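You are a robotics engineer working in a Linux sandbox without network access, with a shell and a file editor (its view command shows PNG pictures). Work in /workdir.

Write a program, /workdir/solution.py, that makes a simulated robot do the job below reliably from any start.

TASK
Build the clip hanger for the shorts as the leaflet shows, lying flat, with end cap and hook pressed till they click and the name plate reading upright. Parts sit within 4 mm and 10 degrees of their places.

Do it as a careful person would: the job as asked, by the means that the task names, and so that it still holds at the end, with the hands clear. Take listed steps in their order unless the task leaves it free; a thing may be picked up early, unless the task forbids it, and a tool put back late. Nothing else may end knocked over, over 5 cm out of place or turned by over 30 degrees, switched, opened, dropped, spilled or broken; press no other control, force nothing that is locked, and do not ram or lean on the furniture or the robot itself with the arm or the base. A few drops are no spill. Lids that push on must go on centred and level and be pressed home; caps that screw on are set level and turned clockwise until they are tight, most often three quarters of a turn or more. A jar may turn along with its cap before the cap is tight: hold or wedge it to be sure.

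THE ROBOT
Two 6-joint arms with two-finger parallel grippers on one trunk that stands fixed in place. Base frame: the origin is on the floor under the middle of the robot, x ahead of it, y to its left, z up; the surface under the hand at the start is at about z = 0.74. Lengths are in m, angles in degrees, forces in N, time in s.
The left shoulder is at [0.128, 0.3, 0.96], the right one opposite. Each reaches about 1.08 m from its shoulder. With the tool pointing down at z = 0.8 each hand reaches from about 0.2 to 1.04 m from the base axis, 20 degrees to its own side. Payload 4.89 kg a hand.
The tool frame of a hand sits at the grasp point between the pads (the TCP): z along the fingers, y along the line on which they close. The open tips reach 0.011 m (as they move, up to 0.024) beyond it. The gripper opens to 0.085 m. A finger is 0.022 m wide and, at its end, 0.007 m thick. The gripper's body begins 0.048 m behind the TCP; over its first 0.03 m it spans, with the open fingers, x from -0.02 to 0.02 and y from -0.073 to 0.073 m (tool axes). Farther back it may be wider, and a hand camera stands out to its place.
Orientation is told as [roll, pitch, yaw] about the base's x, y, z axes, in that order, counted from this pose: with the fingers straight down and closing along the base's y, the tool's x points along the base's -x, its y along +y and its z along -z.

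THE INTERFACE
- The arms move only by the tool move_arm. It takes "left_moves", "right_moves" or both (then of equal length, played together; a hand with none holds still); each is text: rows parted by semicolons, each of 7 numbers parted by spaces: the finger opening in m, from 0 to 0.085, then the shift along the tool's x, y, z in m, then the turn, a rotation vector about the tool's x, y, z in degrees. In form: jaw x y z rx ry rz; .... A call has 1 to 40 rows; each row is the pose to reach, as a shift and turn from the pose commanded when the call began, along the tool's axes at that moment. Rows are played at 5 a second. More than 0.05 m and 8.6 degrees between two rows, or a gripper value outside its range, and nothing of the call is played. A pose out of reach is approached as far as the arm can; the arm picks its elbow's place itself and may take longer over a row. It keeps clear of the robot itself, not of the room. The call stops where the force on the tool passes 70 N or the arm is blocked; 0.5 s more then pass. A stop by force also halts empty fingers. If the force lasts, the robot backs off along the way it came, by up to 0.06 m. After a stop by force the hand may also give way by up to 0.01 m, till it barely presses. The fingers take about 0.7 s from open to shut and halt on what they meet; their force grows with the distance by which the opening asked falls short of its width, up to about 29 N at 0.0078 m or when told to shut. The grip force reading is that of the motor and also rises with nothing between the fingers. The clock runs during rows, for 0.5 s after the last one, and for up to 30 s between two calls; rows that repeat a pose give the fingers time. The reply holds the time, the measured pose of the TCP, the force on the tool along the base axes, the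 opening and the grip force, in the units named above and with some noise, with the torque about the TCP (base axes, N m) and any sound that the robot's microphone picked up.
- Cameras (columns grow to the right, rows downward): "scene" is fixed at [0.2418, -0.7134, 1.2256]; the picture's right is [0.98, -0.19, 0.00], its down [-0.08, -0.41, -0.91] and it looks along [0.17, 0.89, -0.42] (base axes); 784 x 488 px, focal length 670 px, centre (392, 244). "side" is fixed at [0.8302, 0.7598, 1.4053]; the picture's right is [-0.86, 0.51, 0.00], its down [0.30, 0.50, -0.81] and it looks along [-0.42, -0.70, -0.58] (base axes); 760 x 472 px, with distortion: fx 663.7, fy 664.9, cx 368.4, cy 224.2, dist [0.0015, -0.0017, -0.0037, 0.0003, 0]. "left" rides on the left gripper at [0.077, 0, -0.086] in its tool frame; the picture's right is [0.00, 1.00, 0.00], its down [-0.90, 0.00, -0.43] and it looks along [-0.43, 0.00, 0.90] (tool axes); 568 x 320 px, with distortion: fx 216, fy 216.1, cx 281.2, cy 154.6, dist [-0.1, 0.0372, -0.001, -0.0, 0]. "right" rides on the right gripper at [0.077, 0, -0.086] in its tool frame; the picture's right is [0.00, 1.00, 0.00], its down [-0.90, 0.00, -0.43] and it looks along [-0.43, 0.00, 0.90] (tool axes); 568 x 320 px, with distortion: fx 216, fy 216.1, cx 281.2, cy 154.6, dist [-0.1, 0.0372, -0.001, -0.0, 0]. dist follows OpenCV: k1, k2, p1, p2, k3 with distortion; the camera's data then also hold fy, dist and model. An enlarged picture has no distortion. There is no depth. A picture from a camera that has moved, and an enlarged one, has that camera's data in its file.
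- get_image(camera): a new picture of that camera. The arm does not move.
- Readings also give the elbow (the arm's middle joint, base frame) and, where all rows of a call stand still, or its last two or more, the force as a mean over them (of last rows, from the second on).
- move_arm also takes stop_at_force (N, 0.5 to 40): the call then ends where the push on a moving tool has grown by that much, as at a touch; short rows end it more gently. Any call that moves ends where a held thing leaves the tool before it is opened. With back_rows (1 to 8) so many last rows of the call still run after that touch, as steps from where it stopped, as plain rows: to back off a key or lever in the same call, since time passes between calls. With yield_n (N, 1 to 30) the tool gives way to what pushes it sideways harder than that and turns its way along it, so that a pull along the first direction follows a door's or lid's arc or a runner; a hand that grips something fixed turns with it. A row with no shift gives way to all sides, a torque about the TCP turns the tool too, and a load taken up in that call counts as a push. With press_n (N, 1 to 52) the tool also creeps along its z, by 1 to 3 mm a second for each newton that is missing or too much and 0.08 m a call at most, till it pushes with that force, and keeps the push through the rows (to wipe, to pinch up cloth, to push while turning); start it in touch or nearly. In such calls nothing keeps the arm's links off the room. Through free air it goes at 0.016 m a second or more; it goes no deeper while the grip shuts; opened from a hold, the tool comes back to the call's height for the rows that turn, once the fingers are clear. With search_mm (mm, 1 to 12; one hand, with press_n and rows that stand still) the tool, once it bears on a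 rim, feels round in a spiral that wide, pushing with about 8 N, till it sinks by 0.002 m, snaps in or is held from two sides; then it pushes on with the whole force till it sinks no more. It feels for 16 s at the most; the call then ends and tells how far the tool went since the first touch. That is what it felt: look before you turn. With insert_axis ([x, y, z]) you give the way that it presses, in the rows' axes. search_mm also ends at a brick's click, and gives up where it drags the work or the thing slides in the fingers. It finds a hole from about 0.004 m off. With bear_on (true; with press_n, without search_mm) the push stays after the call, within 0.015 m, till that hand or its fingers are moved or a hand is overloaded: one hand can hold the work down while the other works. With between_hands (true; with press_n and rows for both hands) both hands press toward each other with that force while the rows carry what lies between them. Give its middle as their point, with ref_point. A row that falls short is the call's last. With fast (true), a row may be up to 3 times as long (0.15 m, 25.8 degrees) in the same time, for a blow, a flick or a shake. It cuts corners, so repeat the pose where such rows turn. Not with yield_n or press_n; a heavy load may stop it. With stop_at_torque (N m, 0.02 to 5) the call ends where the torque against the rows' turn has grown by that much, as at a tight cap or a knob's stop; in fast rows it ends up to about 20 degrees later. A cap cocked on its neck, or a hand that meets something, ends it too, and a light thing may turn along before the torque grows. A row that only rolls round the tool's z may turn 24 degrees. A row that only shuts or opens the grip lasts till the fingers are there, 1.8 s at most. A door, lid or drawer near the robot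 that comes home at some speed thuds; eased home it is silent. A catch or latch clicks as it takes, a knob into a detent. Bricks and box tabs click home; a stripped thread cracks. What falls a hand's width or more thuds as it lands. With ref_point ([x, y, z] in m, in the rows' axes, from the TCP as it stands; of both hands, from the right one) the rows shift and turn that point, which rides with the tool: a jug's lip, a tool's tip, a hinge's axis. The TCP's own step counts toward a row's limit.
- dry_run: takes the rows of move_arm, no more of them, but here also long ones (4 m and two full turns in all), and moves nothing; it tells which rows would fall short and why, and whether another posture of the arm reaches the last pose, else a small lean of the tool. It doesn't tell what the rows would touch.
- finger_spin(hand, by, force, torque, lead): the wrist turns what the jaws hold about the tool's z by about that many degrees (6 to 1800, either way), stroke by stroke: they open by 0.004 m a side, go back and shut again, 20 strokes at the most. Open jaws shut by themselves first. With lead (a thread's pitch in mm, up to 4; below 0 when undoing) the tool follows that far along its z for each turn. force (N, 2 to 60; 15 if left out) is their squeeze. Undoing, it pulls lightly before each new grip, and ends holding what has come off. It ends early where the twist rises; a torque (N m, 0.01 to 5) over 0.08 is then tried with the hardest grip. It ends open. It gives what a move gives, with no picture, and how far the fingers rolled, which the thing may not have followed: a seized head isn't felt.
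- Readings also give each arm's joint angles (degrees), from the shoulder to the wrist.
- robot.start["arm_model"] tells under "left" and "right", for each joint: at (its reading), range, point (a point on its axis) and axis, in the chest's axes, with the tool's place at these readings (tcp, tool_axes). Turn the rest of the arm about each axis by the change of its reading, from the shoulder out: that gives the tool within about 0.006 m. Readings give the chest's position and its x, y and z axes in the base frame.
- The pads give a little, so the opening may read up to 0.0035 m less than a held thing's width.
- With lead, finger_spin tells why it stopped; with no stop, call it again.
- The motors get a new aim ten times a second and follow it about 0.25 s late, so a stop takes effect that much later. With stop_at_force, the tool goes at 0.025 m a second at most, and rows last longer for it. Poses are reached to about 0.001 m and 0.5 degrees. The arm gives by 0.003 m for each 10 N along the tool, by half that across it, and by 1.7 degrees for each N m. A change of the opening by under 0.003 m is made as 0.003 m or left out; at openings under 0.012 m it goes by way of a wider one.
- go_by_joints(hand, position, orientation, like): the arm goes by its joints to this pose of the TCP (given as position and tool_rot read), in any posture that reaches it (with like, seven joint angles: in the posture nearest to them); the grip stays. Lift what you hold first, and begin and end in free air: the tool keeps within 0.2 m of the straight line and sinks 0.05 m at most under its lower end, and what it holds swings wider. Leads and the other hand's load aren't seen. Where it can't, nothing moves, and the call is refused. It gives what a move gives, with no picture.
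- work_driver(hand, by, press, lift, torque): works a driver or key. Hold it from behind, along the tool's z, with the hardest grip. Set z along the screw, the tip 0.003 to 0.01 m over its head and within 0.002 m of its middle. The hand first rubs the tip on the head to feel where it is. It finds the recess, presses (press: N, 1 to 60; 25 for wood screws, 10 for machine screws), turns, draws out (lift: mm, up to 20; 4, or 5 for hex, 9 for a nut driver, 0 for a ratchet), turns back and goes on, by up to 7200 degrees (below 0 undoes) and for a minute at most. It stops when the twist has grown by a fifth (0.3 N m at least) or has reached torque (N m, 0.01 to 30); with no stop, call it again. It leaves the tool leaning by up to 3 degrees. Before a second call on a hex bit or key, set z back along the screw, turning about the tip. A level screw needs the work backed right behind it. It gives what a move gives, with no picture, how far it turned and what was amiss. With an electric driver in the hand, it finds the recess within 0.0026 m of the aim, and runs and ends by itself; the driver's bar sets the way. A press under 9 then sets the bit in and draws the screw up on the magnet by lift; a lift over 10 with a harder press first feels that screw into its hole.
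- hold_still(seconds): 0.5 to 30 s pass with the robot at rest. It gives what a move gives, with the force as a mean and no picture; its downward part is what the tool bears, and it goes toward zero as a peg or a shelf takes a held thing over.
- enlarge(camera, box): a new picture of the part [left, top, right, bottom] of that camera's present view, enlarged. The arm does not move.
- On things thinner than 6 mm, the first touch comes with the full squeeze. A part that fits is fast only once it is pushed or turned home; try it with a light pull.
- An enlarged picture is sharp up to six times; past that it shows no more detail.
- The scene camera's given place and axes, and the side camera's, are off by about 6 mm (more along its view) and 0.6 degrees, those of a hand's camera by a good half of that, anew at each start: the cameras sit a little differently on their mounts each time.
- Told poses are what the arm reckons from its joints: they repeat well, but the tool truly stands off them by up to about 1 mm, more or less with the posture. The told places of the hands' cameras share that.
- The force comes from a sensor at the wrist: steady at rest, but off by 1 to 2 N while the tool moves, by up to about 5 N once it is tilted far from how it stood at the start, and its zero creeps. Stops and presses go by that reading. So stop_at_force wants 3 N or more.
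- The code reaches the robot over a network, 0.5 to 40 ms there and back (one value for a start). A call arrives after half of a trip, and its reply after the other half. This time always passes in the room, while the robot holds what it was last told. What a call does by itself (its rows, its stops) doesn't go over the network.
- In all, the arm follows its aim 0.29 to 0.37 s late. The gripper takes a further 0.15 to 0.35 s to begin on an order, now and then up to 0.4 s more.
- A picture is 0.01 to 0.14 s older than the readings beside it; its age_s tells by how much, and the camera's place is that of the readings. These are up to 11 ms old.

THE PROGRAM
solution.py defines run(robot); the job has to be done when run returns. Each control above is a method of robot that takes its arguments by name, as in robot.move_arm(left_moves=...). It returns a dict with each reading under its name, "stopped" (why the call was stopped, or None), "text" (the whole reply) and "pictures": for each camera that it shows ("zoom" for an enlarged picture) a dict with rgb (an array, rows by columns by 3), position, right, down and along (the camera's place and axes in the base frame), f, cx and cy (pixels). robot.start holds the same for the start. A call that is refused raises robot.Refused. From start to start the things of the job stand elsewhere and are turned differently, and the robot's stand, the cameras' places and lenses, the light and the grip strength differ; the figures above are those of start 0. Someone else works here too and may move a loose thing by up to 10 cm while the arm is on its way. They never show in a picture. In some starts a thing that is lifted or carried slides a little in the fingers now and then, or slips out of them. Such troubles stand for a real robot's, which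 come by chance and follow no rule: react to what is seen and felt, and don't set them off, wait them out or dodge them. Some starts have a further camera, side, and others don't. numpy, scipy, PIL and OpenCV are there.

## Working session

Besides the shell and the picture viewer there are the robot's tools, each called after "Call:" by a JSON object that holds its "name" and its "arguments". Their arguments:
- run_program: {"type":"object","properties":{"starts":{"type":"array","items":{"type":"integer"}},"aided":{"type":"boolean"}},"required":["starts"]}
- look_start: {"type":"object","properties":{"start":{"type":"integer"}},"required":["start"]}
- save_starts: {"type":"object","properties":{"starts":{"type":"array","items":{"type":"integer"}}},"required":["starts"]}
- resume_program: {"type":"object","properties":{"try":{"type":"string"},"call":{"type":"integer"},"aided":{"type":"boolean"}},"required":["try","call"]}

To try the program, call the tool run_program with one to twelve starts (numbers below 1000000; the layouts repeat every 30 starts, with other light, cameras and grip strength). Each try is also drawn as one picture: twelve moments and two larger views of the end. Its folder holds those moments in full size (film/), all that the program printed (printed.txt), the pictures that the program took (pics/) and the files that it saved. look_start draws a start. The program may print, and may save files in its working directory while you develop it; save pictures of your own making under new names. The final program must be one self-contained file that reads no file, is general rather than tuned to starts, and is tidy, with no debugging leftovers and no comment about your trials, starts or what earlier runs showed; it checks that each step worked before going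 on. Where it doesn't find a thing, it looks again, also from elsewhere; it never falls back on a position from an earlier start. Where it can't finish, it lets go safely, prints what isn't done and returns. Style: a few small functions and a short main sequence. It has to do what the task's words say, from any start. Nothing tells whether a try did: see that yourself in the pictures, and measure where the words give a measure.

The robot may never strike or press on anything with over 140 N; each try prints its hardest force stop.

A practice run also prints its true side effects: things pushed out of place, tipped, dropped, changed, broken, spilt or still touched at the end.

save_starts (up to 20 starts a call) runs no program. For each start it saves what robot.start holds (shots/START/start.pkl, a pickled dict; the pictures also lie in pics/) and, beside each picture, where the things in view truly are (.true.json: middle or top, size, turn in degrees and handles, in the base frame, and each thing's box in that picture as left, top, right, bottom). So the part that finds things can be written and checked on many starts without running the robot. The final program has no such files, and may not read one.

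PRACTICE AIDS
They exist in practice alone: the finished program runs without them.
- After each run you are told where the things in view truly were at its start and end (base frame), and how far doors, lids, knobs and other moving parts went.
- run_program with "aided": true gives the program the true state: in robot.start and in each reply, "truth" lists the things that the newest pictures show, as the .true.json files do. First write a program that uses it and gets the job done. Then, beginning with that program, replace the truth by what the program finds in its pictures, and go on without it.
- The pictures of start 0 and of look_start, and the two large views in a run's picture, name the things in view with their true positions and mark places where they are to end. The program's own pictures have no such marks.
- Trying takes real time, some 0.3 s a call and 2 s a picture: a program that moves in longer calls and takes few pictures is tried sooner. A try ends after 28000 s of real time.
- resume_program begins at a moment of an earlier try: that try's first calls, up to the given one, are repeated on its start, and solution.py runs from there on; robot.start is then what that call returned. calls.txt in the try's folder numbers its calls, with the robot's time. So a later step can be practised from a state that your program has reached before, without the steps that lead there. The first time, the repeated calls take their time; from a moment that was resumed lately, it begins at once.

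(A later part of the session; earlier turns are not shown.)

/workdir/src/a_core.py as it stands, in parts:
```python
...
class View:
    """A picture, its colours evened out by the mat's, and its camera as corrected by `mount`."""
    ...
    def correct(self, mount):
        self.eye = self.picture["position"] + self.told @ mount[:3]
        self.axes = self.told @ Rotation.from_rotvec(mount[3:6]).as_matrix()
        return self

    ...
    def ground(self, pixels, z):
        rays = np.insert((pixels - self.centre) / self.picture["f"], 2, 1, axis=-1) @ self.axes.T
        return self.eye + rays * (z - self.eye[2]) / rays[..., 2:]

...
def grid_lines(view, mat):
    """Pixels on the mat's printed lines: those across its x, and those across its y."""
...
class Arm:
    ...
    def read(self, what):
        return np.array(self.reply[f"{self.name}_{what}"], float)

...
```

View /workdir/pics/m.png

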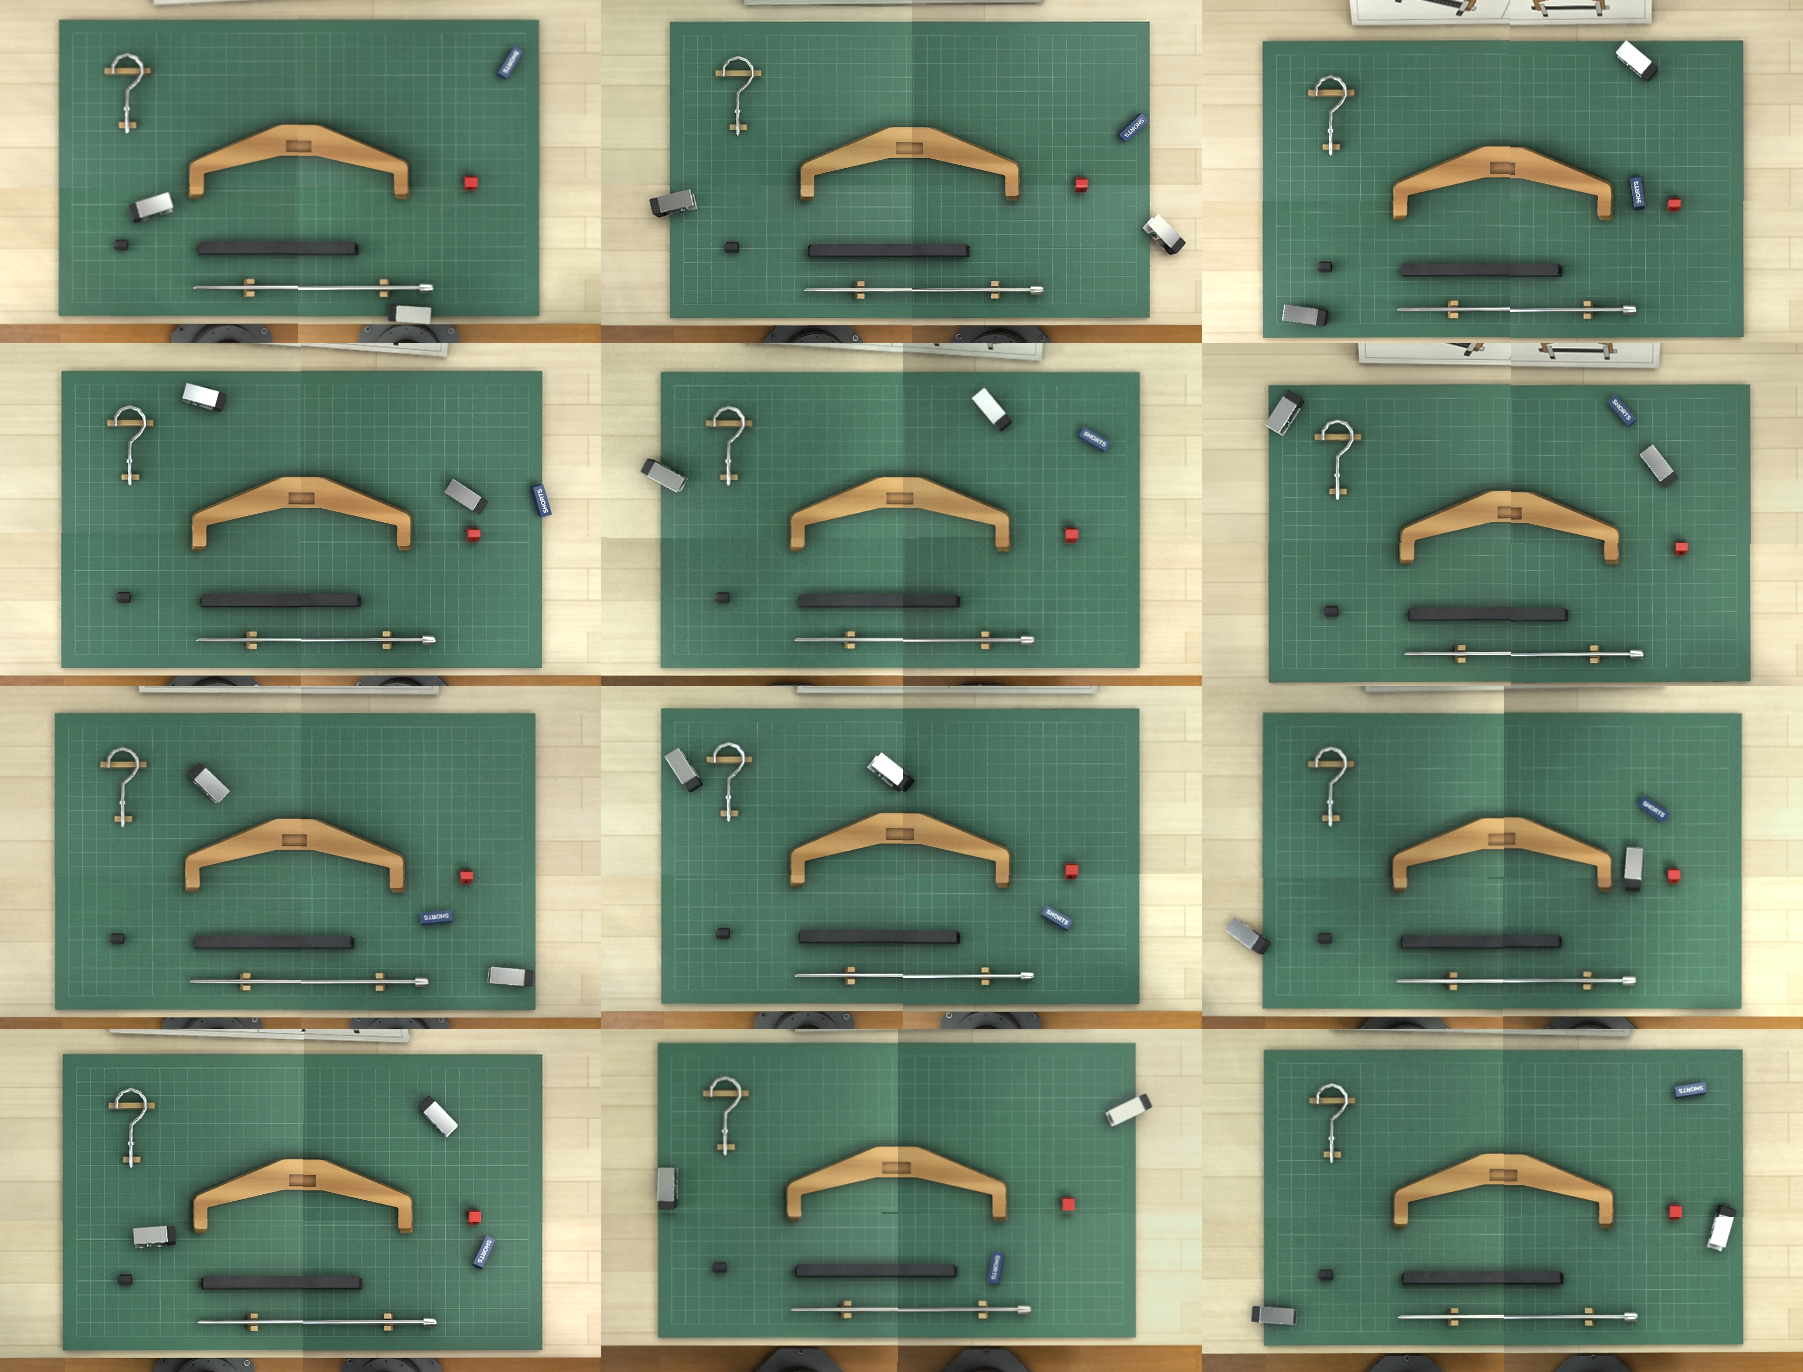

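```bash
cd /workdir && ls && ls src runs && cat src/a_core.py
```

```text
cal0_left.npy
cal0_right.npy
gcal.py
gcal2.py
lib0.py
meas.py
meas2.py
mont.py
pics
runs
shots
solution.py
src
start0
t1.py
runs:
002_start0
003_start0
004_start0
005_start0
006_start0
007_start0
008_start0
008_start1
008_start10
008_start11
008_start12
008_start14
008_start2
008_start3
008_start4
008_start5
008_start7
008_start9

src:
a_core.py
t_collect.py
"""Builds the clip hanger of the leaflet, lying flat on the green mat.

A pose is [x, y, z, yaw]: the middle of a part's underside (of a wire: of its axis) and its
turn in degrees. In the finished hanger all parts have the frame's yaw; the frame's own x
points to the hook and its y to the end cap.
"""
from dataclasses import dataclass

import cv2
import numpy as np
from scipy.ndimage import gaussian_filter1d
from scipy.optimize import least_squares
from scipy.spatial.transform import Rotation

MM = 0.001
UP = np.array([0.0, 0.0, 1.0])
TABLE = 0.74                    # about where the work surface is
TIP = 0.024                     # from the TCP to the tips of nearly shut fingers
OPEN = 0.085
GRID = 0.02                     # spacing of the lines on the mat
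MAT_RGB = np.array([75.0, 115.0, 95.0])


class Trouble(Exception):
    """A step did not go as planned."""


# ---------------------------------------------------------------- geometry

def turn(yaw, tilt=(0, 0)):
    """Turns about z, then leans about the base's x and y (degrees)."""
    return (Rotation.from_rotvec([*tilt, 0], degrees=True) * Rotation.from_euler("z", yaw, degrees=True)).as_matrix()


def wrap(angle, period=360):
    return (angle + period / 2) % period - period / 2


def at(pose, point):
    """Points given in a pose's own axes, in the base frame."""
    return pose[:3] + np.asarray(point, float) @ turn(pose[3]).T


def within(pose, point):
    """Points of the base frame in a pose's own axes."""
    return (np.asarray(point)[..., :3] - pose[:3]) @ turn(pose[3])


def shifted(pose, x=0.0, y=0.0, z=0.0, yaw=0.0):
    """A pose moved along its own axes (mm) and turned."""
    return np.array([*at(pose, np.array([x, y, z]) * MM), pose[3] + yaw])


def polygon(*corners):
    """Corners in mm, counterclockwise, as points in m."""
    return np.array([[x, y, 0] for x, y in corners]) * MM


def box(x0, x1, y0, y1):
    return polygon((x0, y0), (x1, y0), (x1, y1), (x0, y1))


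def wire(half, *path):
    """Outline of a band of this half width along a path (mm)."""
    path = np.array(path, float)
    steps = np.diff(path, axis=0)
    sides = steps[:, ::-1] * [1, -1] / np.linalg.norm(steps, axis=1)[:, None]
    mitre = np.vstack([sides[:1], sides]) + np.vstack([sides, sides[-1:]])
    mitre *= 2 * half / (mitre ** 2).sum(axis=1)[:, None]
    return polygon(*(path + mitre), *(path - mitre)[::-1])


def raster(pose, half_x, half_y, step):
    """A level field of points round a pose: rows run along its x, columns along its y."""
    x, y = np.meshgrid(*(np.arange(-round(h / step), round(h / step) + 1) * step for h in (half_x, half_y)), indexing="ij")
    return at(pose, np.dstack([x, y, 0 * x]))


# ---------------------------------------------------------------- pictures

class View:
    """A picture, its colours evened out by the mat's, and its camera as corrected by `mount`."""

    def __init__(self, picture, mount=np.zeros(6)):
        self.picture = picture
        rgb = picture["rgb"].astype(np.float32)
        green = (rgb[..., 1] > 1.15 * rgb[..., 0] + 3) & (rgb[..., 1] > rgb[..., 2])
        self.rgb = rgb * (MAT_RGB / np.median(rgb[green], axis=0)).astype(np.float32) if green.mean() > 0.03 else rgb
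        self.told = Rotation.from_matrix(np.array([picture[k] for k in ("right", "down", "along")]).T).as_matrix()
        self.centre = np.array([picture["cx"], picture["cy"]])
        self.correct(mount)

    def correct(self, mount):
        self.eye = self.picture["position"] + self.told @ mount[:3]
        self.axes = self.told @ Rotation.from_rotvec(mount[3:6]).as_matrix()
        return self

    def pixels(self, points):
        rays = (points - self.eye) @ self.axes
        return self.centre + self.picture["f"] * rays[..., :2] / rays[..., 2:]

    def ground(self, pixels, z):
        rays = np.insert((pixels - self.centre) / self.picture["f"], 2, 1, axis=-1) @ self.axes.T
        return self.eye + rays * (z - self.eye[2]) / rays[..., 2:]

    def sample(self, points):
        """Colours at a 2-d field of points; NaN outside the picture."""
        return cv2.remap(self.rgb, self.pixels(points).astype(np.float32), None, cv2.INTER_LINEAR, borderValue=[np.nan] * 3)


def mosaic(views, points):
    """Colours at the points, each from the view that looks most straight down on it."""
    colours = np.array([view.sample(points) for view in views])
    slant = np.array([np.linalg.norm(points - view.eye, axis=-1) for view in views]) + np.isnan(colours[..., 0])
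    return np.take_along_axis(colours, slant.argmin(axis=0)[None, ..., None], 0)[0]


def likeness(colours, colour):
    """How well each pixel matches a kind of surface, 0 to 1."""
    r, g, b = np.moveaxis(np.log(colours + 8), -1, 0)

    def over(value, limit, soft):
        return np.nan_to_num(np.clip((value - limit) / soft + 0.5, 0, 1))

    grey = over(r - g, -0.13, 0.12) * over(b - r, -0.14, 0.08) * over(r - b, -0.25, 0.1)
    return {"mat": over(g - r, 0.13, 0.12) * over(g - b, 0.02, 0.06),
            "wood": over(r - b, 0.42, 0.2) * over(g - r, -0.6, 0.1),
            "red": over(r - g, 0.7, 0.2),
            "blue": over(b - g, 0.13, 0.1) * over(b - r, 0.25, 0.1),
            "grey": grey,
            "black": grey * over(-g, -4.65, 0.3),
            "metal": grey * over(g, 4.4, 0.3)}[colour].astype(np.float32)


def grid_lines(view, mat):
    """Pixels on the mat's printed lines: those across its x, and those across its y."""
    middle = view.ground(np.array(view.rgb.shape[1::-1]) / 2, mat[2])
    step = 0.25 * MM
    points = raster(np.array([*middle, mat[3]]), 0.1, 0.1, step)
    colours = view.sample(points)
    bare = cv2.erode(likeness(cv2.blur(colours, (9, 9)), "mat"), np.ones((21, 21))) > 0.5
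    light = np.log(np.nan_to_num(colours.sum(axis=-1)) + 10)
    for axis, (image, mask, field) in enumerate([(light, bare, points), (light.T, bare.T, points.swapaxes(0, 1))]):
        strips = gaussian_filter1d(image, 8, axis=1)[:, ::16]
        ridge = (gaussian_filter1d(strips, 2, axis=0) - gaussian_filter1d(strips, 8, axis=0)) * mask[:, ::16]
        before, here, after = ridge[:-2], ridge[1:-1], ridge[2:]
        peak = (here > before) & (here >= after) & (here > 0.015) & (before * after > 0)
        shift = (before - after)[peak] / (before - 2 * here + after)[peak] / 2
        yield view.pixels(field[1:-1, ::16][peak] + np.outer(shift * step, turn(mat[3])[:, axis]))


def fit_mount(views, mat):
    """The camera's error on its mount, and the mat's height, that put all views' lines on one grid."""
    lines = [list(grid_lines(view, mat)) for view in views]

    def across(guess):
        plane = mat + [0, 0, guess[6], np.degrees(guess[7])]
        return [np.concatenate([within(plane, view.correct(guess).ground(seen[axis], plane[2]))[:, axis]
                                for view, seen in zip(views, lines)]) for axis in (0, 1)]

    def phases(guess):
        return np.array([np.exp(2j * np.pi * values / GRID).mean() for values in across(guess)])

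    def misfit(guess, scale):
        off = np.concatenate([wrap(values - start, GRID) for values, start in zip(across(guess), guess[8:])]) / MM
        return np.append(scale * np.arctan(off / scale), guess[:8] / 0.005)

    shifts = np.arange(-12, 13, 2) * MM
    guess = max((np.array([a, b, 0, 0, 0, 0, 0, 0]) for a in shifts for b in shifts), key=lambda g: abs(phases(g)).sum())
    guess = np.append(guess, np.angle(phases(guess)) / (2 * np.pi) * GRID)
    for scale in (3, 1, 0.4):
        guess = least_squares(misfit, guess, args=(scale,), x_scale=MM).x
    if np.percentile(abs(misfit(guess, 10)), 80) > 0.6:
        raise Trouble("the camera could not be set by the mat's grid")
    return guess[:6], mat[2] + guess[6]


# ---------------------------------------------------------------- arms

class Arm:
    """One arm. Its place is that of the fingertips' middle; yaw 0 closes along y, camera toward the robot."""

    def __init__(self, robot, name):
        self.robot, self.name, self.side = robot, name, 1 if name == "left" else -1
        self.reply, self.jaw, self.mount = robot.start, OPEN, np.zeros(6)
        self.tcp, self.axes = self.measured()
        self.yaw, self.tilt = self.read("tool_rot")[2], np.zeros(2)
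        self.lens = robot.start["pictures"][name]
        self.eye = (self.lens["position"] - self.tcp) @ self.axes
        self.sight = self.axes.T @ View(self.lens).axes
        self.root = np.array(robot.start["arm_model"][name]["point"][0][:2]) + robot.start["chest position"][:2]

    def read(self, what):
        return np.array(self.reply[f"{self.name}_{what}"], float)

    def measured(self):
        rotation = Rotation.from_euler("xyz", self.read("tool_rot"), degrees=True).as_matrix()
        return self.read("position"), rotation @ np.diag([-1.0, 1, -1])

    @property
    def pose(self):
        return np.array([*(self.tcp + TIP * self.axes[:, 2]), self.yaw])

    def slack(self, pose):
        """Degrees by which the wrist could still turn at this pose."""
        x, y = pose[:2] - self.root
        heading = np.degrees(np.arctan2(y, x) + self.side * np.arcsin(min(1, 0.134 / np.hypot(x, y))))
        return 175 - abs(pose[3] - heading)

    def move(self, pose, jaw=None, tilt=(0, 0), step=0.04, rest=1, loaded=False, **options):
        """Goes straight to a pose. Tells why the call was stopped, if it was."""
        self.jaw = self.jaw if jaw is None else jaw
        start, end = np.append(self.pose, self.tilt), np.append(pose, tilt)
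        count = int(np.ceil(max(np.linalg.norm(end[:3] - start[:3]) / step, np.linalg.norm(end[3:] - start[3:]) / 7, 1)))
        path = [start + (end - start) * k / count for k in [*range(1, count + 1)] + [count] * rest]
        for first in range(0, len(path), 40):
            rows = []
            for point in path[first:first + 40]:
                axes = turn(point[3], point[4:]) @ np.diag([-1.0, 1, -1])
                tcp = point[:3] - TIP * axes[:, 2]
                rows.append([self.jaw, *(tcp - self.tcp) @ self.axes, *Rotation.from_matrix(self.axes.T @ axes).as_rotvec(degrees=True)])
            text = ";".join(" ".join(f"{value:.5f}" for value in row) for row in rows)
            self.reply = self.robot.move_arm(**{f"{self.name}_moves": text}, **options)
            self.follow(tcp, axes, point, 1 if self.reply["stopped"] else 0 if loaded or first + 40 < len(path) else 0.3)
            if self.reply["stopped"]:
                return self.reply["stopped"]
        return None

    def follow(self, tcp, axes, point, trust):
        """Keeps track of the commanded pose, from which the next rows count, by blending the readings in."""
        real_tcp, real_axes = self.measured()
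        error = Rotation.from_matrix(real_axes @ axes.T).as_rotvec(degrees=True)
        if trust and (np.linalg.norm(real_tcp - tcp) > 3 * MM or np.linalg.norm(error) > 1.5):
            trust = 1
        self.tcp = tcp + trust * (real_tcp - tcp)
        self.axes = Rotation.from_rotvec(trust * error, degrees=True).as_matrix() @ axes
        self.yaw, self.tilt = point[3] + trust * error[2], point[4:] + trust * error[:2]

    def reach(self, pose, **options):
        """A move through free air, which has to arrive."""
        stopped = self.move(pose, **options)
        if stopped or np.linalg.norm(self.pose[:3] - pose[:3]) > 4 * MM:
            raise Trouble(f"the {self.name} hand did not get to {np.round(pose, 3)}: {stopped}")

    def travel(self, pose, height, **options):
        """Up to this height if lower, across, and down to the pose."""
        if self.pose[2] < height - MM:
            self.reach(np.array([*self.pose[:2], height, self.yaw]), tilt=self.tilt, rest=0)
        self.reach(np.array([*pose[:2], max(height, pose[2]), pose[3]]), **options)
        if pose[2] < height:
            self.reach(pose, **options)

    def picture(self, points=None):
        """An enlarged picture of these points, or of all that lies above the fingers in the view."""
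        height, width = self.lens["rgb"].shape[:2]
        corners = np.array([[0.17 * width, 0], [0.83 * width, 0.6 * height]])
        if points is not None:
            rays = (points - self.tcp - self.axes @ self.eye) @ self.axes @ self.sight
            lens = np.array([[self.lens["f"], 0, self.lens["cx"]], [0, self.lens["f"], self.lens["cy"]], [0, 0, 1]])
            pixels = cv2.projectPoints(rays - self.mount[:3], np.zeros(3), np.zeros(3), lens, np.array(self.lens.get("dist", np.zeros(5))))[0][:, 0]
            corners = np.array([np.clip(pixels.min(axis=0), 0, [width - 40, height - 40]), np.clip(pixels.max(axis=0), 40, [width, height])])
        reply = self.robot.enlarge(camera=self.name, box=[int(value) for value in corners.ravel()])
        return View(reply["pictures"]["zoom"], self.mount)

    def hover(self, spot, height, slant=12, tilt=(0, 0)):
        """Puts the camera this high over a spot, which it sees ahead at a slant; the hand takes the spot's yaw."""
        eye = at(spot, [-height * np.tan(np.radians(slant)), 0, height])
        tip = eye - turn(spot[3], tilt) @ ((self.eye - TIP * UP) * [-1, 1, -1])
        self.travel(np.append(tip, spot[3]), min(tip[2], TABLE + 0.06), jaw=OPEN, tilt=tilt, rest=2)
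```

```bash
cd /workdir && cat src/t_collect.py && cat t1.py && cat gcal2.py
```

```text
import pickle, time
def run(robot):
    L, R = Arm(robot,'left'), Arm(robot,'right')
    D={}
    L.reach(np.array([0.42,0.5,1.0,0]))
    R.reach(np.array([0.42,0.0,1.08,0]),rest=2)
    v=R.picture(np.array([[0.25,-0.6,0.74],[0.25,0.6,0.74],[0.9,0,0.74]]))
    D['first']=v.picture
    pts=raster(np.array([0.55,0,TABLE,0]),0.4,0.6,0.004)
    m=cv2.morphologyEx((likeness(v.sample(pts),'mat')>0.5).astype(np.uint8),cv2.MORPH_OPEN,np.ones((3,3)))>0
    q=pts[m]; mat=np.array([q[:,0].max()-0.21,(q[:,1].max()+q[:,1].min())/2,TABLE+0.006,0]); print('mat',mat)
    D['survey']=[]
    for x,y in [(-115,190),(115,190),(115,-190),(-115,-190)]:
        R.hover(shifted(mat,x,y),0.33,slant=11); D['survey'].append(R.picture().picture)
    truth={}
    def tr():
        r=robot.get_image(camera='scene')
        for t in r['truth']: truth[(t['name'],round(t['centre'][0],2),round(t['centre'][1],2))]=t
    for t in robot.start['truth']: truth[(t['name'],round(t['centre'][0],2),round(t['centre'][1],2))]=t
    for A,B in ((R,L),(L,R)):
        B.travel(np.array([0.42,B.side*0.5,1.0,0]),0.9)
        views=[]
        for yaw,h,tilt,sl in [(0,.26,0,12),(0,.17,18,0),(0,.15,-18,30),(60,.16,0,12),(-60,.16,0,12),(-120,.16,0,12)]:
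            A.hover(shifted(mat,0,A.side*60,0,A.side*yaw),h,slant=sl,tilt=(0,tilt)); views.append(A.picture())
        D['cal'+A.name]=[v.picture for v in views]
        t0=time.time()
        try:
            A.mount,z=fit_mount(views,mat); print(A.name,np.round(A.mount*1000,2),z,time.time()-t0)
        except Trouble as e: print(e)
        D['mount'+A.name]=A.mount; D['z'+A.name]=z
        B0=mat
        for t in list(truth.values()):
            n=t['name']; c=np.array(t['centre'])
            if 'board' in n or 'leaflet' in n: continue
            if (c[1]>mat[1]+0.1)!=(A is L): continue
            big=max(t['size'])
            yaw={'waistband clip':wrap(t['yaw']+90,180),'name plate':wrap(t['yaw'],180),'rod end cap':90}.get(n,0)
            spot=np.array([*c,yaw]); h=0.14 if big<0.1 else 0.2 if big<0.25 else 0.26
            try:
                A.hover(spot,h)
                s=big*500+25
                v=A.picture(at(spot,box(-s,s,-s,s) if big<0.2 else box(-70,70,-s,s)))
            except Trouble as e: print(n,e); continue
            D.setdefault('close',[]).append((t,A.name,v.picture))
    D['truth']=list(truth.values()); D['mat']=mat
    pickle.dump(D,open('data.pkl','wb'))
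import pickle,glob,time
exec(open('src/a_core.py').read())
ims=[]
for s in [0, 1, 2, 3, 4, 5, 7, 9, 10, 11, 12, 14]:
    D=pickle.load(open(f'runs/008_start{s}/data.pkl','rb'))
    for n in ('right','left'):
        t0=time.time()
        try:
            m,z=fit_mount([View(p) for p in D['cal'+n]],D['mat']); print(s,n,np.round(m*1000,2),round(z,4),round(time.time()-t0,1))
            D['mount'+n]=m; D['z'+n]=z
        except Trouble as e: print(s,n,e)
    pickle.dump(D,open(f'runs/008_start{s}/data.pkl','wb'))
    im=mosaic([View(p,D['mountright']) for p in D['survey']],raster(shifted(D['mat'],z=8),0.24,0.42,0.0014))
    ims.append(np.nan_to_num(im).clip(0,255).astype(np.uint8)[::-1,::-1])
cv2.imwrite('pics/m.png',np.vstack([np.hstack(ims[i:i+3]) for i in range(0,12,3)])[...,::-1])
from gcal import *
for hand in ('right','left'):
    cams=[Cam(pickle.load(open(f'runs/006_start0/cal_{hand}{k}.pkl','rb'))) for k in range(13)]
    obs=[gridpts(c,0.746) for c in cams]
    best=[]
    for a in np.arange(-0.012,0.0121,0.001):
      for b in np.arange(-0.012,0.0121,0.001):
        S=[np.mean([np.exp(2j*np.pi*c.set(np.array([a,b,0,0,0,0])).ground(o[ax][0][::5],0.746)[:,ax]/0.02).mean() for c,o in zip(cams,obs)]) for ax in (0,1)]
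        best.append((abs(S[0])+abs(S[1]),a,b,*(np.angle(S)/2/np.pi*0.02)))
    _,a,b,*ph=max(best)
    def res(x,split=False):
        R=[]
        for c,o in zip(cams,obs):
            c.set(x[:6]); rr=[]
            for ax in (0,1):
                Q=c.ground(o[ax][0],x[9]); cs,sn=np.cos(x[8]),np.sin(x[8]); cen=np.array([0.56,-0.02 if hand=='right' else 0.18])
                q=(Q[:,:2]-cen)@np.array([[cs,-sn],[sn,cs]])
                p=x[10+ax]
                rr.append(((q[:,ax]-x[6+ax]+p/2)%p-p/2)*1000)
                if split: rr[-1]=(rr[-1],q[:,ax]+cen[ax])
            R.append(rr)
        return R if split else np.concatenate([a for r in R for a in r])
    x=np.array([a,b,0,0,0,0]+ph+[0,0.746,0.02,0.02])
    for fs in (3,1,0.3): x=least_squares(res,x,loss='cauchy',f_scale=fs,x_scale=0.001).x
    print(hand,np.round(x[:3]*1000,2),np.round(np.degrees(x[3:6]),3),np.round(x[6:8]*1000,2),np.degrees(x[8]),x[9:])
    RR=res(x,True)
    for r in RR: print('  ',[(round(np.median(a),2),round(np.median(abs(a-np.median(a))),2)) for a,_ in r])
    for ax in (0,1):
        a=np.concatenate([r[ax][0] for r in RR]); q=np.concatenate([r[ax][1] for r in RR]); k=np.round(q/0.02).astype(int)
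        print([(int(j),round(np.median(q[k==j])*1000,2)) for j in np.unique(k) if (k==j).sum()>30])
    np.save(f'cal0_{hand}.npy',x)
```

View /workdir/start0/pics/000_scene.png

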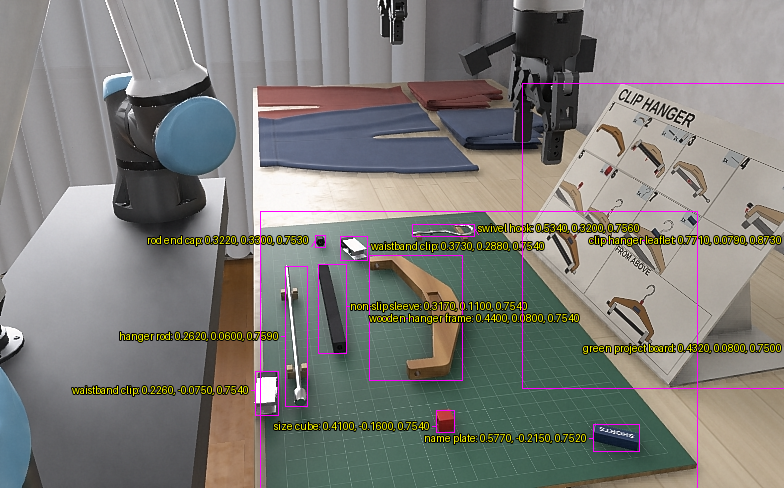

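View /workdir/pics/m.png

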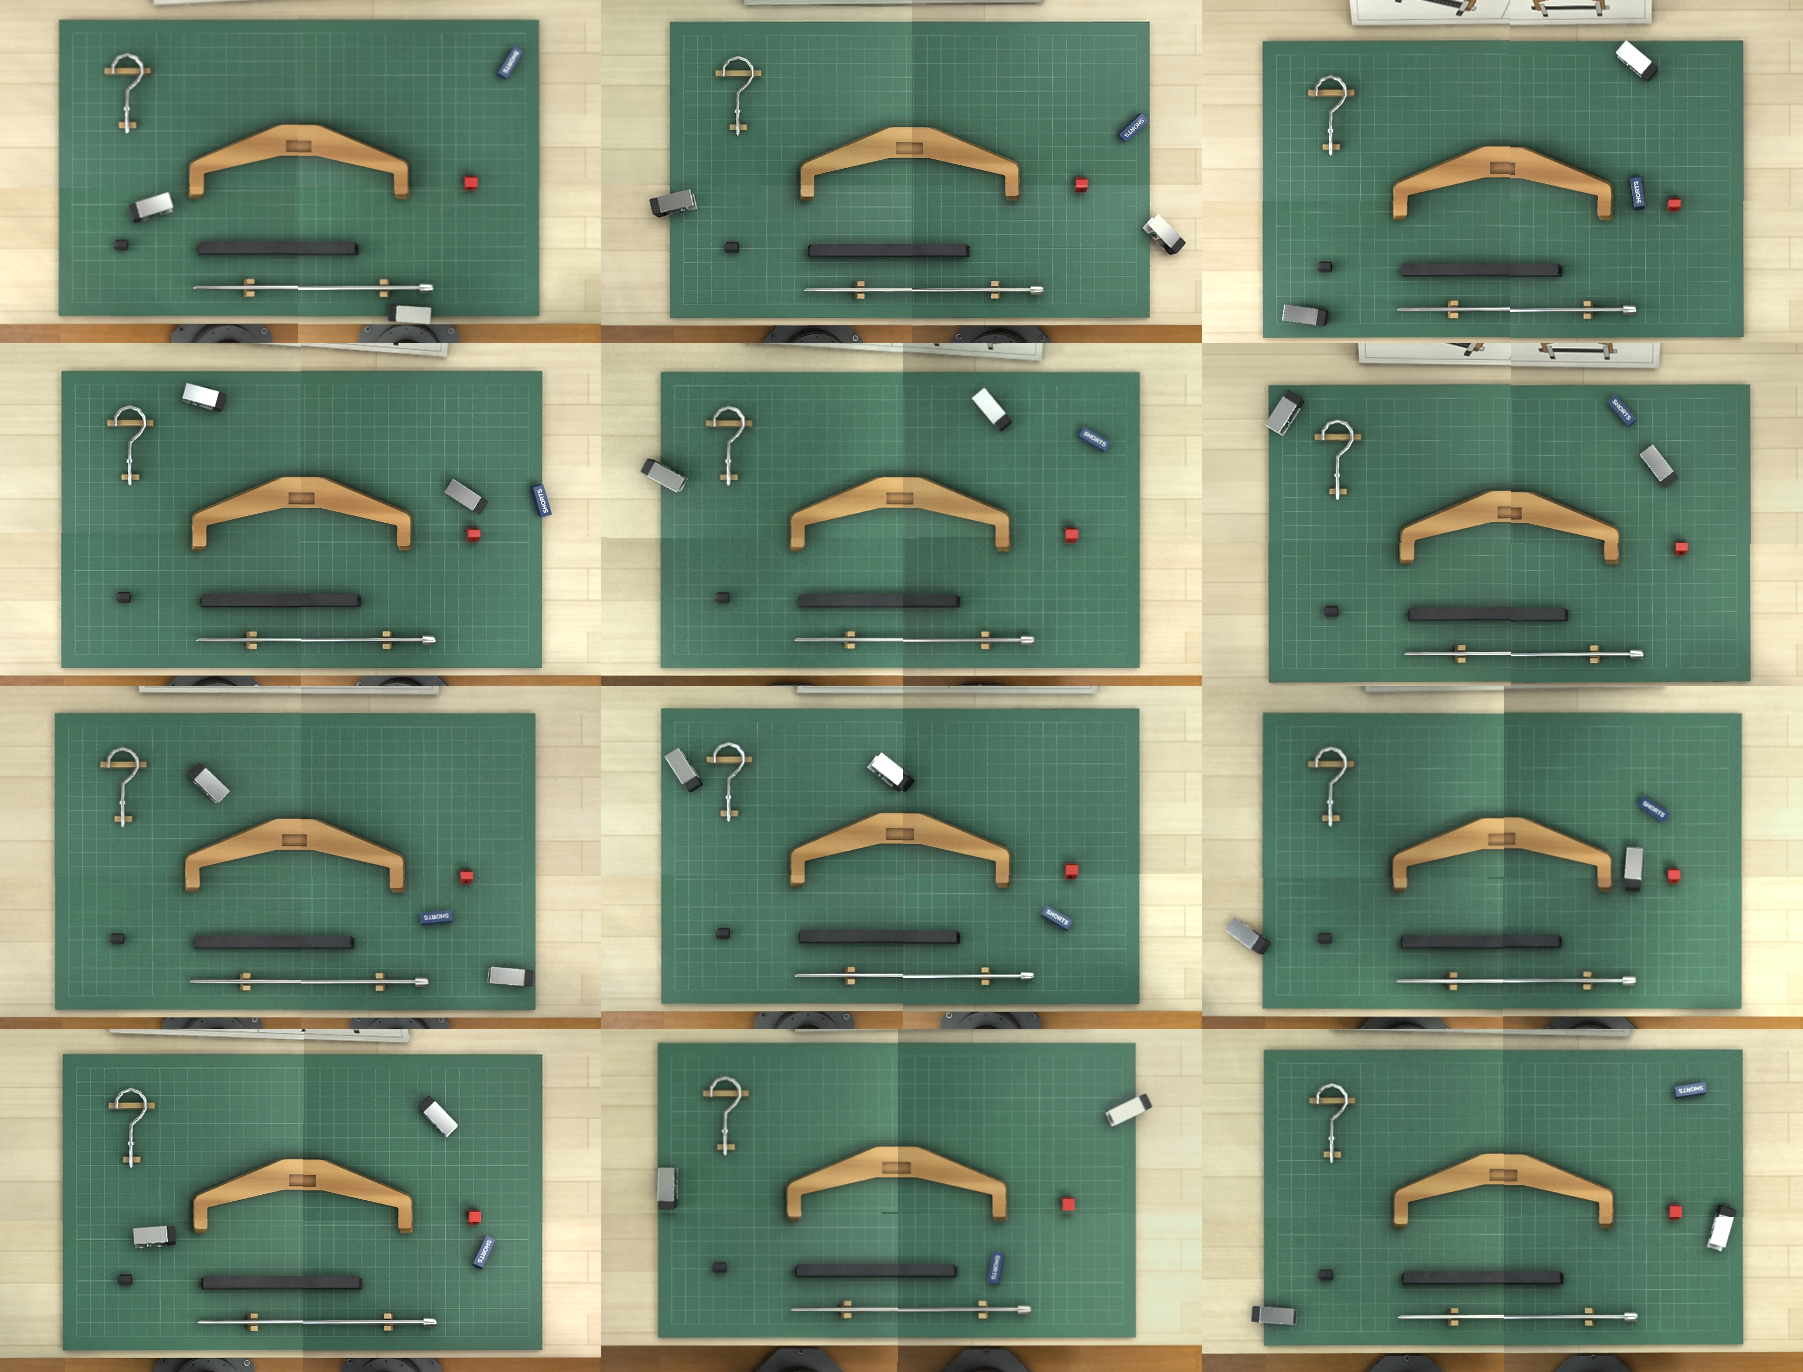

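```bash
cd /workdir && cat gcal.py && cat mont.py && python -c "
import pickle
D=pickle.load(open('runs/008_start0/data.pkl','rb'))
for t in D['truth']: print(t)
print(D['mat'])
print(D['calright'][0].keys())
"; ls runs/008_start0; cat runs/008_start0/printed.txt
```

```text
import numpy as np, cv2, pickle, glob
from scipy.spatial.transform import Rotation as Rot
from scipy.optimize import least_squares
from scipy.ndimage import gaussian_filter1d
class Cam:
    def __init__(s,pic,d=np.zeros(6)):
        s.pic=pic; s.rgb=pic['rgb'].astype(np.float32)
        A=np.array([pic['right'],pic['down'],pic['along']]).T
        U,_,V=np.linalg.svd(A); s.A0=U@V; s.c0=np.array(pic['position'],float); s.set(d)
    def set(s,d):
        s.A=s.A0@Rot.from_rotvec(d[3:]).as_matrix(); s.c=s.c0+s.A0@d[:3]; return s
    def px(s,P):
        q=(P-s.c)@s.A
        return np.stack([s.pic['cx']+s.pic['f']*q[...,0]/q[...,2], s.pic['cy']+s.pic['f']*q[...,1]/q[...,2]],-1)
    def ground(s,uv,z):
        d=np.stack([(uv[...,0]-s.pic['cx'])/s.pic['f'],(uv[...,1]-s.pic['cy'])/s.pic['f'],np.ones(uv.shape[:-1])],-1)@s.A.T
        return s.c+d*((z-s.c[2])/d[...,2])[...,None]
    def sample(s,P):
        uv=s.px(P).astype(np.float32)
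        return cv2.remap(s.rgb,uv[...,0],uv[...,1],cv2.INTER_LINEAR,borderMode=cv2.BORDER_CONSTANT,borderValue=(0,0,0))
    def flat(s,c,half,z,res):
        xs=np.arange(half[0],-half[0]-1e-9,-res); ys=np.arange(half[1],-half[1]-1e-9,-res)
        X,Y=np.meshgrid(xs+c[0],ys+c[1],indexing='ij'); P=np.stack([X,Y,np.full_like(X,z)],-1)
        return s.sample(P),P
def gridpts(cam,z,pitch=0.02):
    c=cam.ground(np.array([284.,140.]),z)
    im,P=cam.flat(c,(0.10,0.10),z,0.00025)
    g=cv2.GaussianBlur(im,(0,0),2)
    green=(g[...,1]>1.15*g[...,0])&(g[...,1]>30)
    green=cv2.erode(green.astype(np.uint8),np.ones((21,21)))>0
    L=np.log(im.sum(-1)+10)
    out=[]
    for ax in (0,1):
        Ls=gaussian_filter1d(L,8,axis=1-ax)
        r=gaussian_filter1d(Ls,2,axis=ax)-gaussian_filter1d(Ls,8,axis=ax)
        r=r*green
        a,b=np.roll(r,1,ax),np.roll(r,-1,ax)
        pk=(r>a)&(r>=b)&(r>0.02)&(a>0)&(b>0)
        m=np.zeros_like(pk); 
        if ax==0: m[:,::16]=1
        else: m[::16]=1
        pk&=m
        sub=0.5*(a-b)[pk]/(a-2*r+b)[pk]
        Q=P[pk].copy(); Q[:,ax]-=sub*0.00025
        out.append((cam.px(Q),Q))
    return out
if __name__=='__main__':
  for hand in ('right','left'):
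    cams=[Cam(pickle.load(open(f'runs/006_start0/cal_{hand}{k}.pkl','rb'))) for k in range(13)]
    obs=[gridpts(c,0.746) for c in cams]
    for o in obs: print([ (len(o[ax][1]), round(np.angle(np.exp(2j*np.pi*o[ax][1][:,ax]/0.02).mean())/2/np.pi*20,2), round(abs(np.exp(2j*np.pi*o[ax][1][:,ax]/0.02).mean()),2)) for ax in (0,1)])
    ph=[np.angle(np.exp(2j*np.pi*obs[0][ax][1][:,ax]/0.02).mean())/2/np.pi*0.02 for ax in (0,1)]
    def res(x,split=False):
        R=[]
        for c,o in zip(cams,obs):
            c.set(x[:6]); rr=[]
            for ax in (0,1):
                Q=c.ground(o[ax][0],x[9]); cs,sn=np.cos(x[8]),np.sin(x[8])
                q=(Q[:,:2]-[0.55,0.0])@np.array([[cs,-sn],[sn,cs]])+[0.55,0]
                rr.append(((q[:,ax]-x[6+ax]+0.01)%0.02-0.01)*1000)
            R.append(rr)
        return R if split else np.concatenate([a for r in R for a in r])
    x=np.array([0]*6+ph+[0,0.746])
    for fs in (3,1,0.3): x=least_squares(res,x,loss='cauchy',f_scale=fs,x_scale=0.001).x
    print(hand,np.round(x[:3]*1000,2),np.round(np.degrees(x[3:6]),3),np.round(x[6:8]*1000,2),np.degrees(x[8]),x[9])
    for r in res(x,True): print('  ',[(round(np.median(a),2),round(np.median(abs(a-np.median(a))),2)) for a in r])
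    np.save(f'cal0_{hand}.npy',x)
import sys
from PIL import Image
def mont(files,out,cols=2,rot=0,scale=1):
    ims=[Image.open(f).convert('RGB').rotate(rot) for f in files]
    ims=[m.resize((int(m.width*scale),int(m.height*scale)),Image.LANCZOS) for m in ims]
    w=max(m.width for m in ims);h=max(m.height for m in ims)
    W=Image.new('RGB',(w*cols,h*((len(ims)+cols-1)//cols)))
    for i,m in enumerate(ims): W.paste(m,((i%cols)*w,(i//cols)*h))
    W.save(out)
if __name__=='__main__':
    mont(sys.argv[5:],sys.argv[1],int(sys.argv[2]),int(sys.argv[3]),float(sys.argv[4]))
{'name': 'waistband clip', 'centre': [0.373, 0.288, 0.754], 'size': [0.022, 0.058, 0.016], 'yaw': -163.0, 'tilt': 0, 'foot_top_z': [0.746, 0.762]}
{'name': 'waistband clip', 'centre': [0.226, -0.075, 0.754], 'size': [0.022, 0.058, 0.016], 'yaw': 176.0, 'tilt': 0, 'foot_top_z': [0.746, 0.762]}
{'name': 'non-slip sleeve', 'centre': [0.317, 0.11, 0.754], 'size': [0.016, 0.016, 0.222], 'yaw': 178.0, 'tilt': 90, 'foot_top_z': [0.746, 0.762]}
{'name': 'hanger rod', 'centre': [0.262, 0.06, 0.759], 'size': [0.014, 0.014, 0.335], 'yaw': -180.0, 'tilt': 90, 'foot_top_z': [0.752, 0.766]}
{'name': 'size cube', 'centre': [0.41, -0.16, 0.754], 'size': [0.016, 0.016, 0.016], 'yaw': -90.0, 'tilt': 90, 'foot_top_z': [0.746, 0.762]}
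{'name': 'name plate', 'centre': [0.577, -0.215, 0.752], 'size': [0.044, 0.015, 0.012], 'yaw': 149.0, 'tilt': 0, 'foot_top_z': [0.746, 0.758]}
{'name': 'rod end cap', 'centre': [0.322, 0.33, 0.753], 'size': [0.014, 0.016, 0.019], 'yaw': 90.0, 'tilt': 90, 'foot_top_z': [0.746, 0.759]}
{'name': 'swivel hook', 'centre': [0.534, 0.32, 0.756], 'size': [0.047, 0.01, 0.112], 'yaw': -90.0, 'tilt': 90, 'foot_top_z': [0.751, 0.761]}
{'name': 'wooden hanger frame', 'centre': [0.44, 0.08, 0.754], 'size': [0.306, 0.016, 0.1], 'yaw': -90.0, 'tilt': 90, 'foot_top_z': [0.746, 0.762]}
{'name': 'clip hanger leaflet', 'centre': [0.771, 0.079, 0.873], 'size': [0.42, 0.193, 0.265], 'yaw': -87.0, 'tilt': 0, 'foot_top_z': [0.74, 1.005]}
{'name': 'green project board', 'centre': [0.432, 0.08, 0.75], 'size': [0.68, 0.42, 0.02], 'yaw': -90.0, 'tilt': 0, 'foot_top_z': [0.74, 0.76]}
[0.424 0.078 0.746 0.   ]
dict_keys(['position', 'right', 'down', 'along', 'f', 'cx', 'cy', 'age_s', 'rgb'])
calls.txt
data.pkl
film
film.png
pics
printed.txt
solution.py
mat [0.424 0.078 0.746 0.   ]
right [  29.26   41.39   20.28   -5.7  -475.97  988.97] 0.7471793585714114 3.79622483253479
left [  -8.81  -27.52   48.05   -4.93   73.3  -168.86] 0.6950235119048372 4.983917474746704
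```

```bash
cd /workdir && ls pics | head -80; cat > t2.py <<'EOF'
import pickle,glob,time
exec(open('src/a_core.py').read())
D=pickle.load(open(f'runs/008_start0/data.pkl','rb'))
mat=D['mat']
ref={'right':np.array([4.83,0.9,3.12,-9.9,-3.1,0.8])*1e-3,'left':np.array([-1.39,-1.59,3.5,1.9,-2.7,-2.7])*1e-3}
for n in ('right','left'):
    views=[View(p) for p in D['cal'+n]]
    for v in views:
        L=list(grid_lines(v,mat)); v.correct(ref[n])
        out=[]
        for ax in (0,1):
            q=v.ground(L[ax],0.746)[:,ax]; z=np.exp(2j*np.pi*q/0.02).mean()
            out.append((len(q),round(np.angle(z)/2/np.pi*20,2),round(abs(z),2)))
        print(n,np.round(v.eye,3),out)
EOF
python t2.py
```

```text
m.png
m2.png
right [0.371 0.023 1.004] [(401, np.float64(2.08), np.float64(0.78)), (362, np.float64(-0.3), np.float64(0.95))]
right [0.425 0.022 0.913] [(0, np.float64(nan), np.float64(nan)), (0, np.float64(nan), np.float64(nan))]
right [0.34  0.024 0.895] [(0, np.float64(nan), np.float64(nan)), (0, np.float64(nan), np.float64(nan))]
right [0.412 0.048 0.904] [(145, np.float64(1.21), np.float64(0.89)), (125, np.float64(-0.23), np.float64(0.92))]
right [ 0.403 -0.006  0.903] [(0, np.float64(nan), np.float64(nan)), (0, np.float64(nan), np.float64(nan))]
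right [ 0.434 -0.013  0.903] [(0, np.float64(nan), np.float64(nan)), (0, np.float64(nan), np.float64(nan))]
left [0.369 0.137 1.002] [(386, np.float64(2.54), np.float64(0.73)), (303, np.float64(-1.5), np.float64(0.98))]
left [0.423 0.137 0.913] [(0, np.float64(nan), np.float64(nan)), (0, np.float64(nan), np.float64(nan))]
left [0.339 0.136 0.892] [(0, np.float64(nan), np.float64(nan)), (0, np.float64(nan), np.float64(nan))]
left [0.408 0.107 0.902] [(0, np.float64(nan), np.float64(nan)), (0, np.float64(nan), np.float64(nan))]
left [0.408 0.166 0.902] [(221, np.float64(2.2), np.float64(0.64)), (149, np.float64(-1.89), np.float64(1.0))]
left [0.441 0.167 0.903] [(0, np.float64(nan), np.float64(nan)), (0, np.float64(nan), np.float64(nan))]/workdir/t2.py:12: RuntimeWarning: Mean of empty slice.
  q=v.ground(L[ax],0.746)[:,ax]; z=np.exp(2j*np.pi*q/0.02).mean()
numpy/_core/_methods.py:144: RuntimeWarning: invalid value encountered in scalar divide
  ret = ret.dtype.type(ret / rcount)
```

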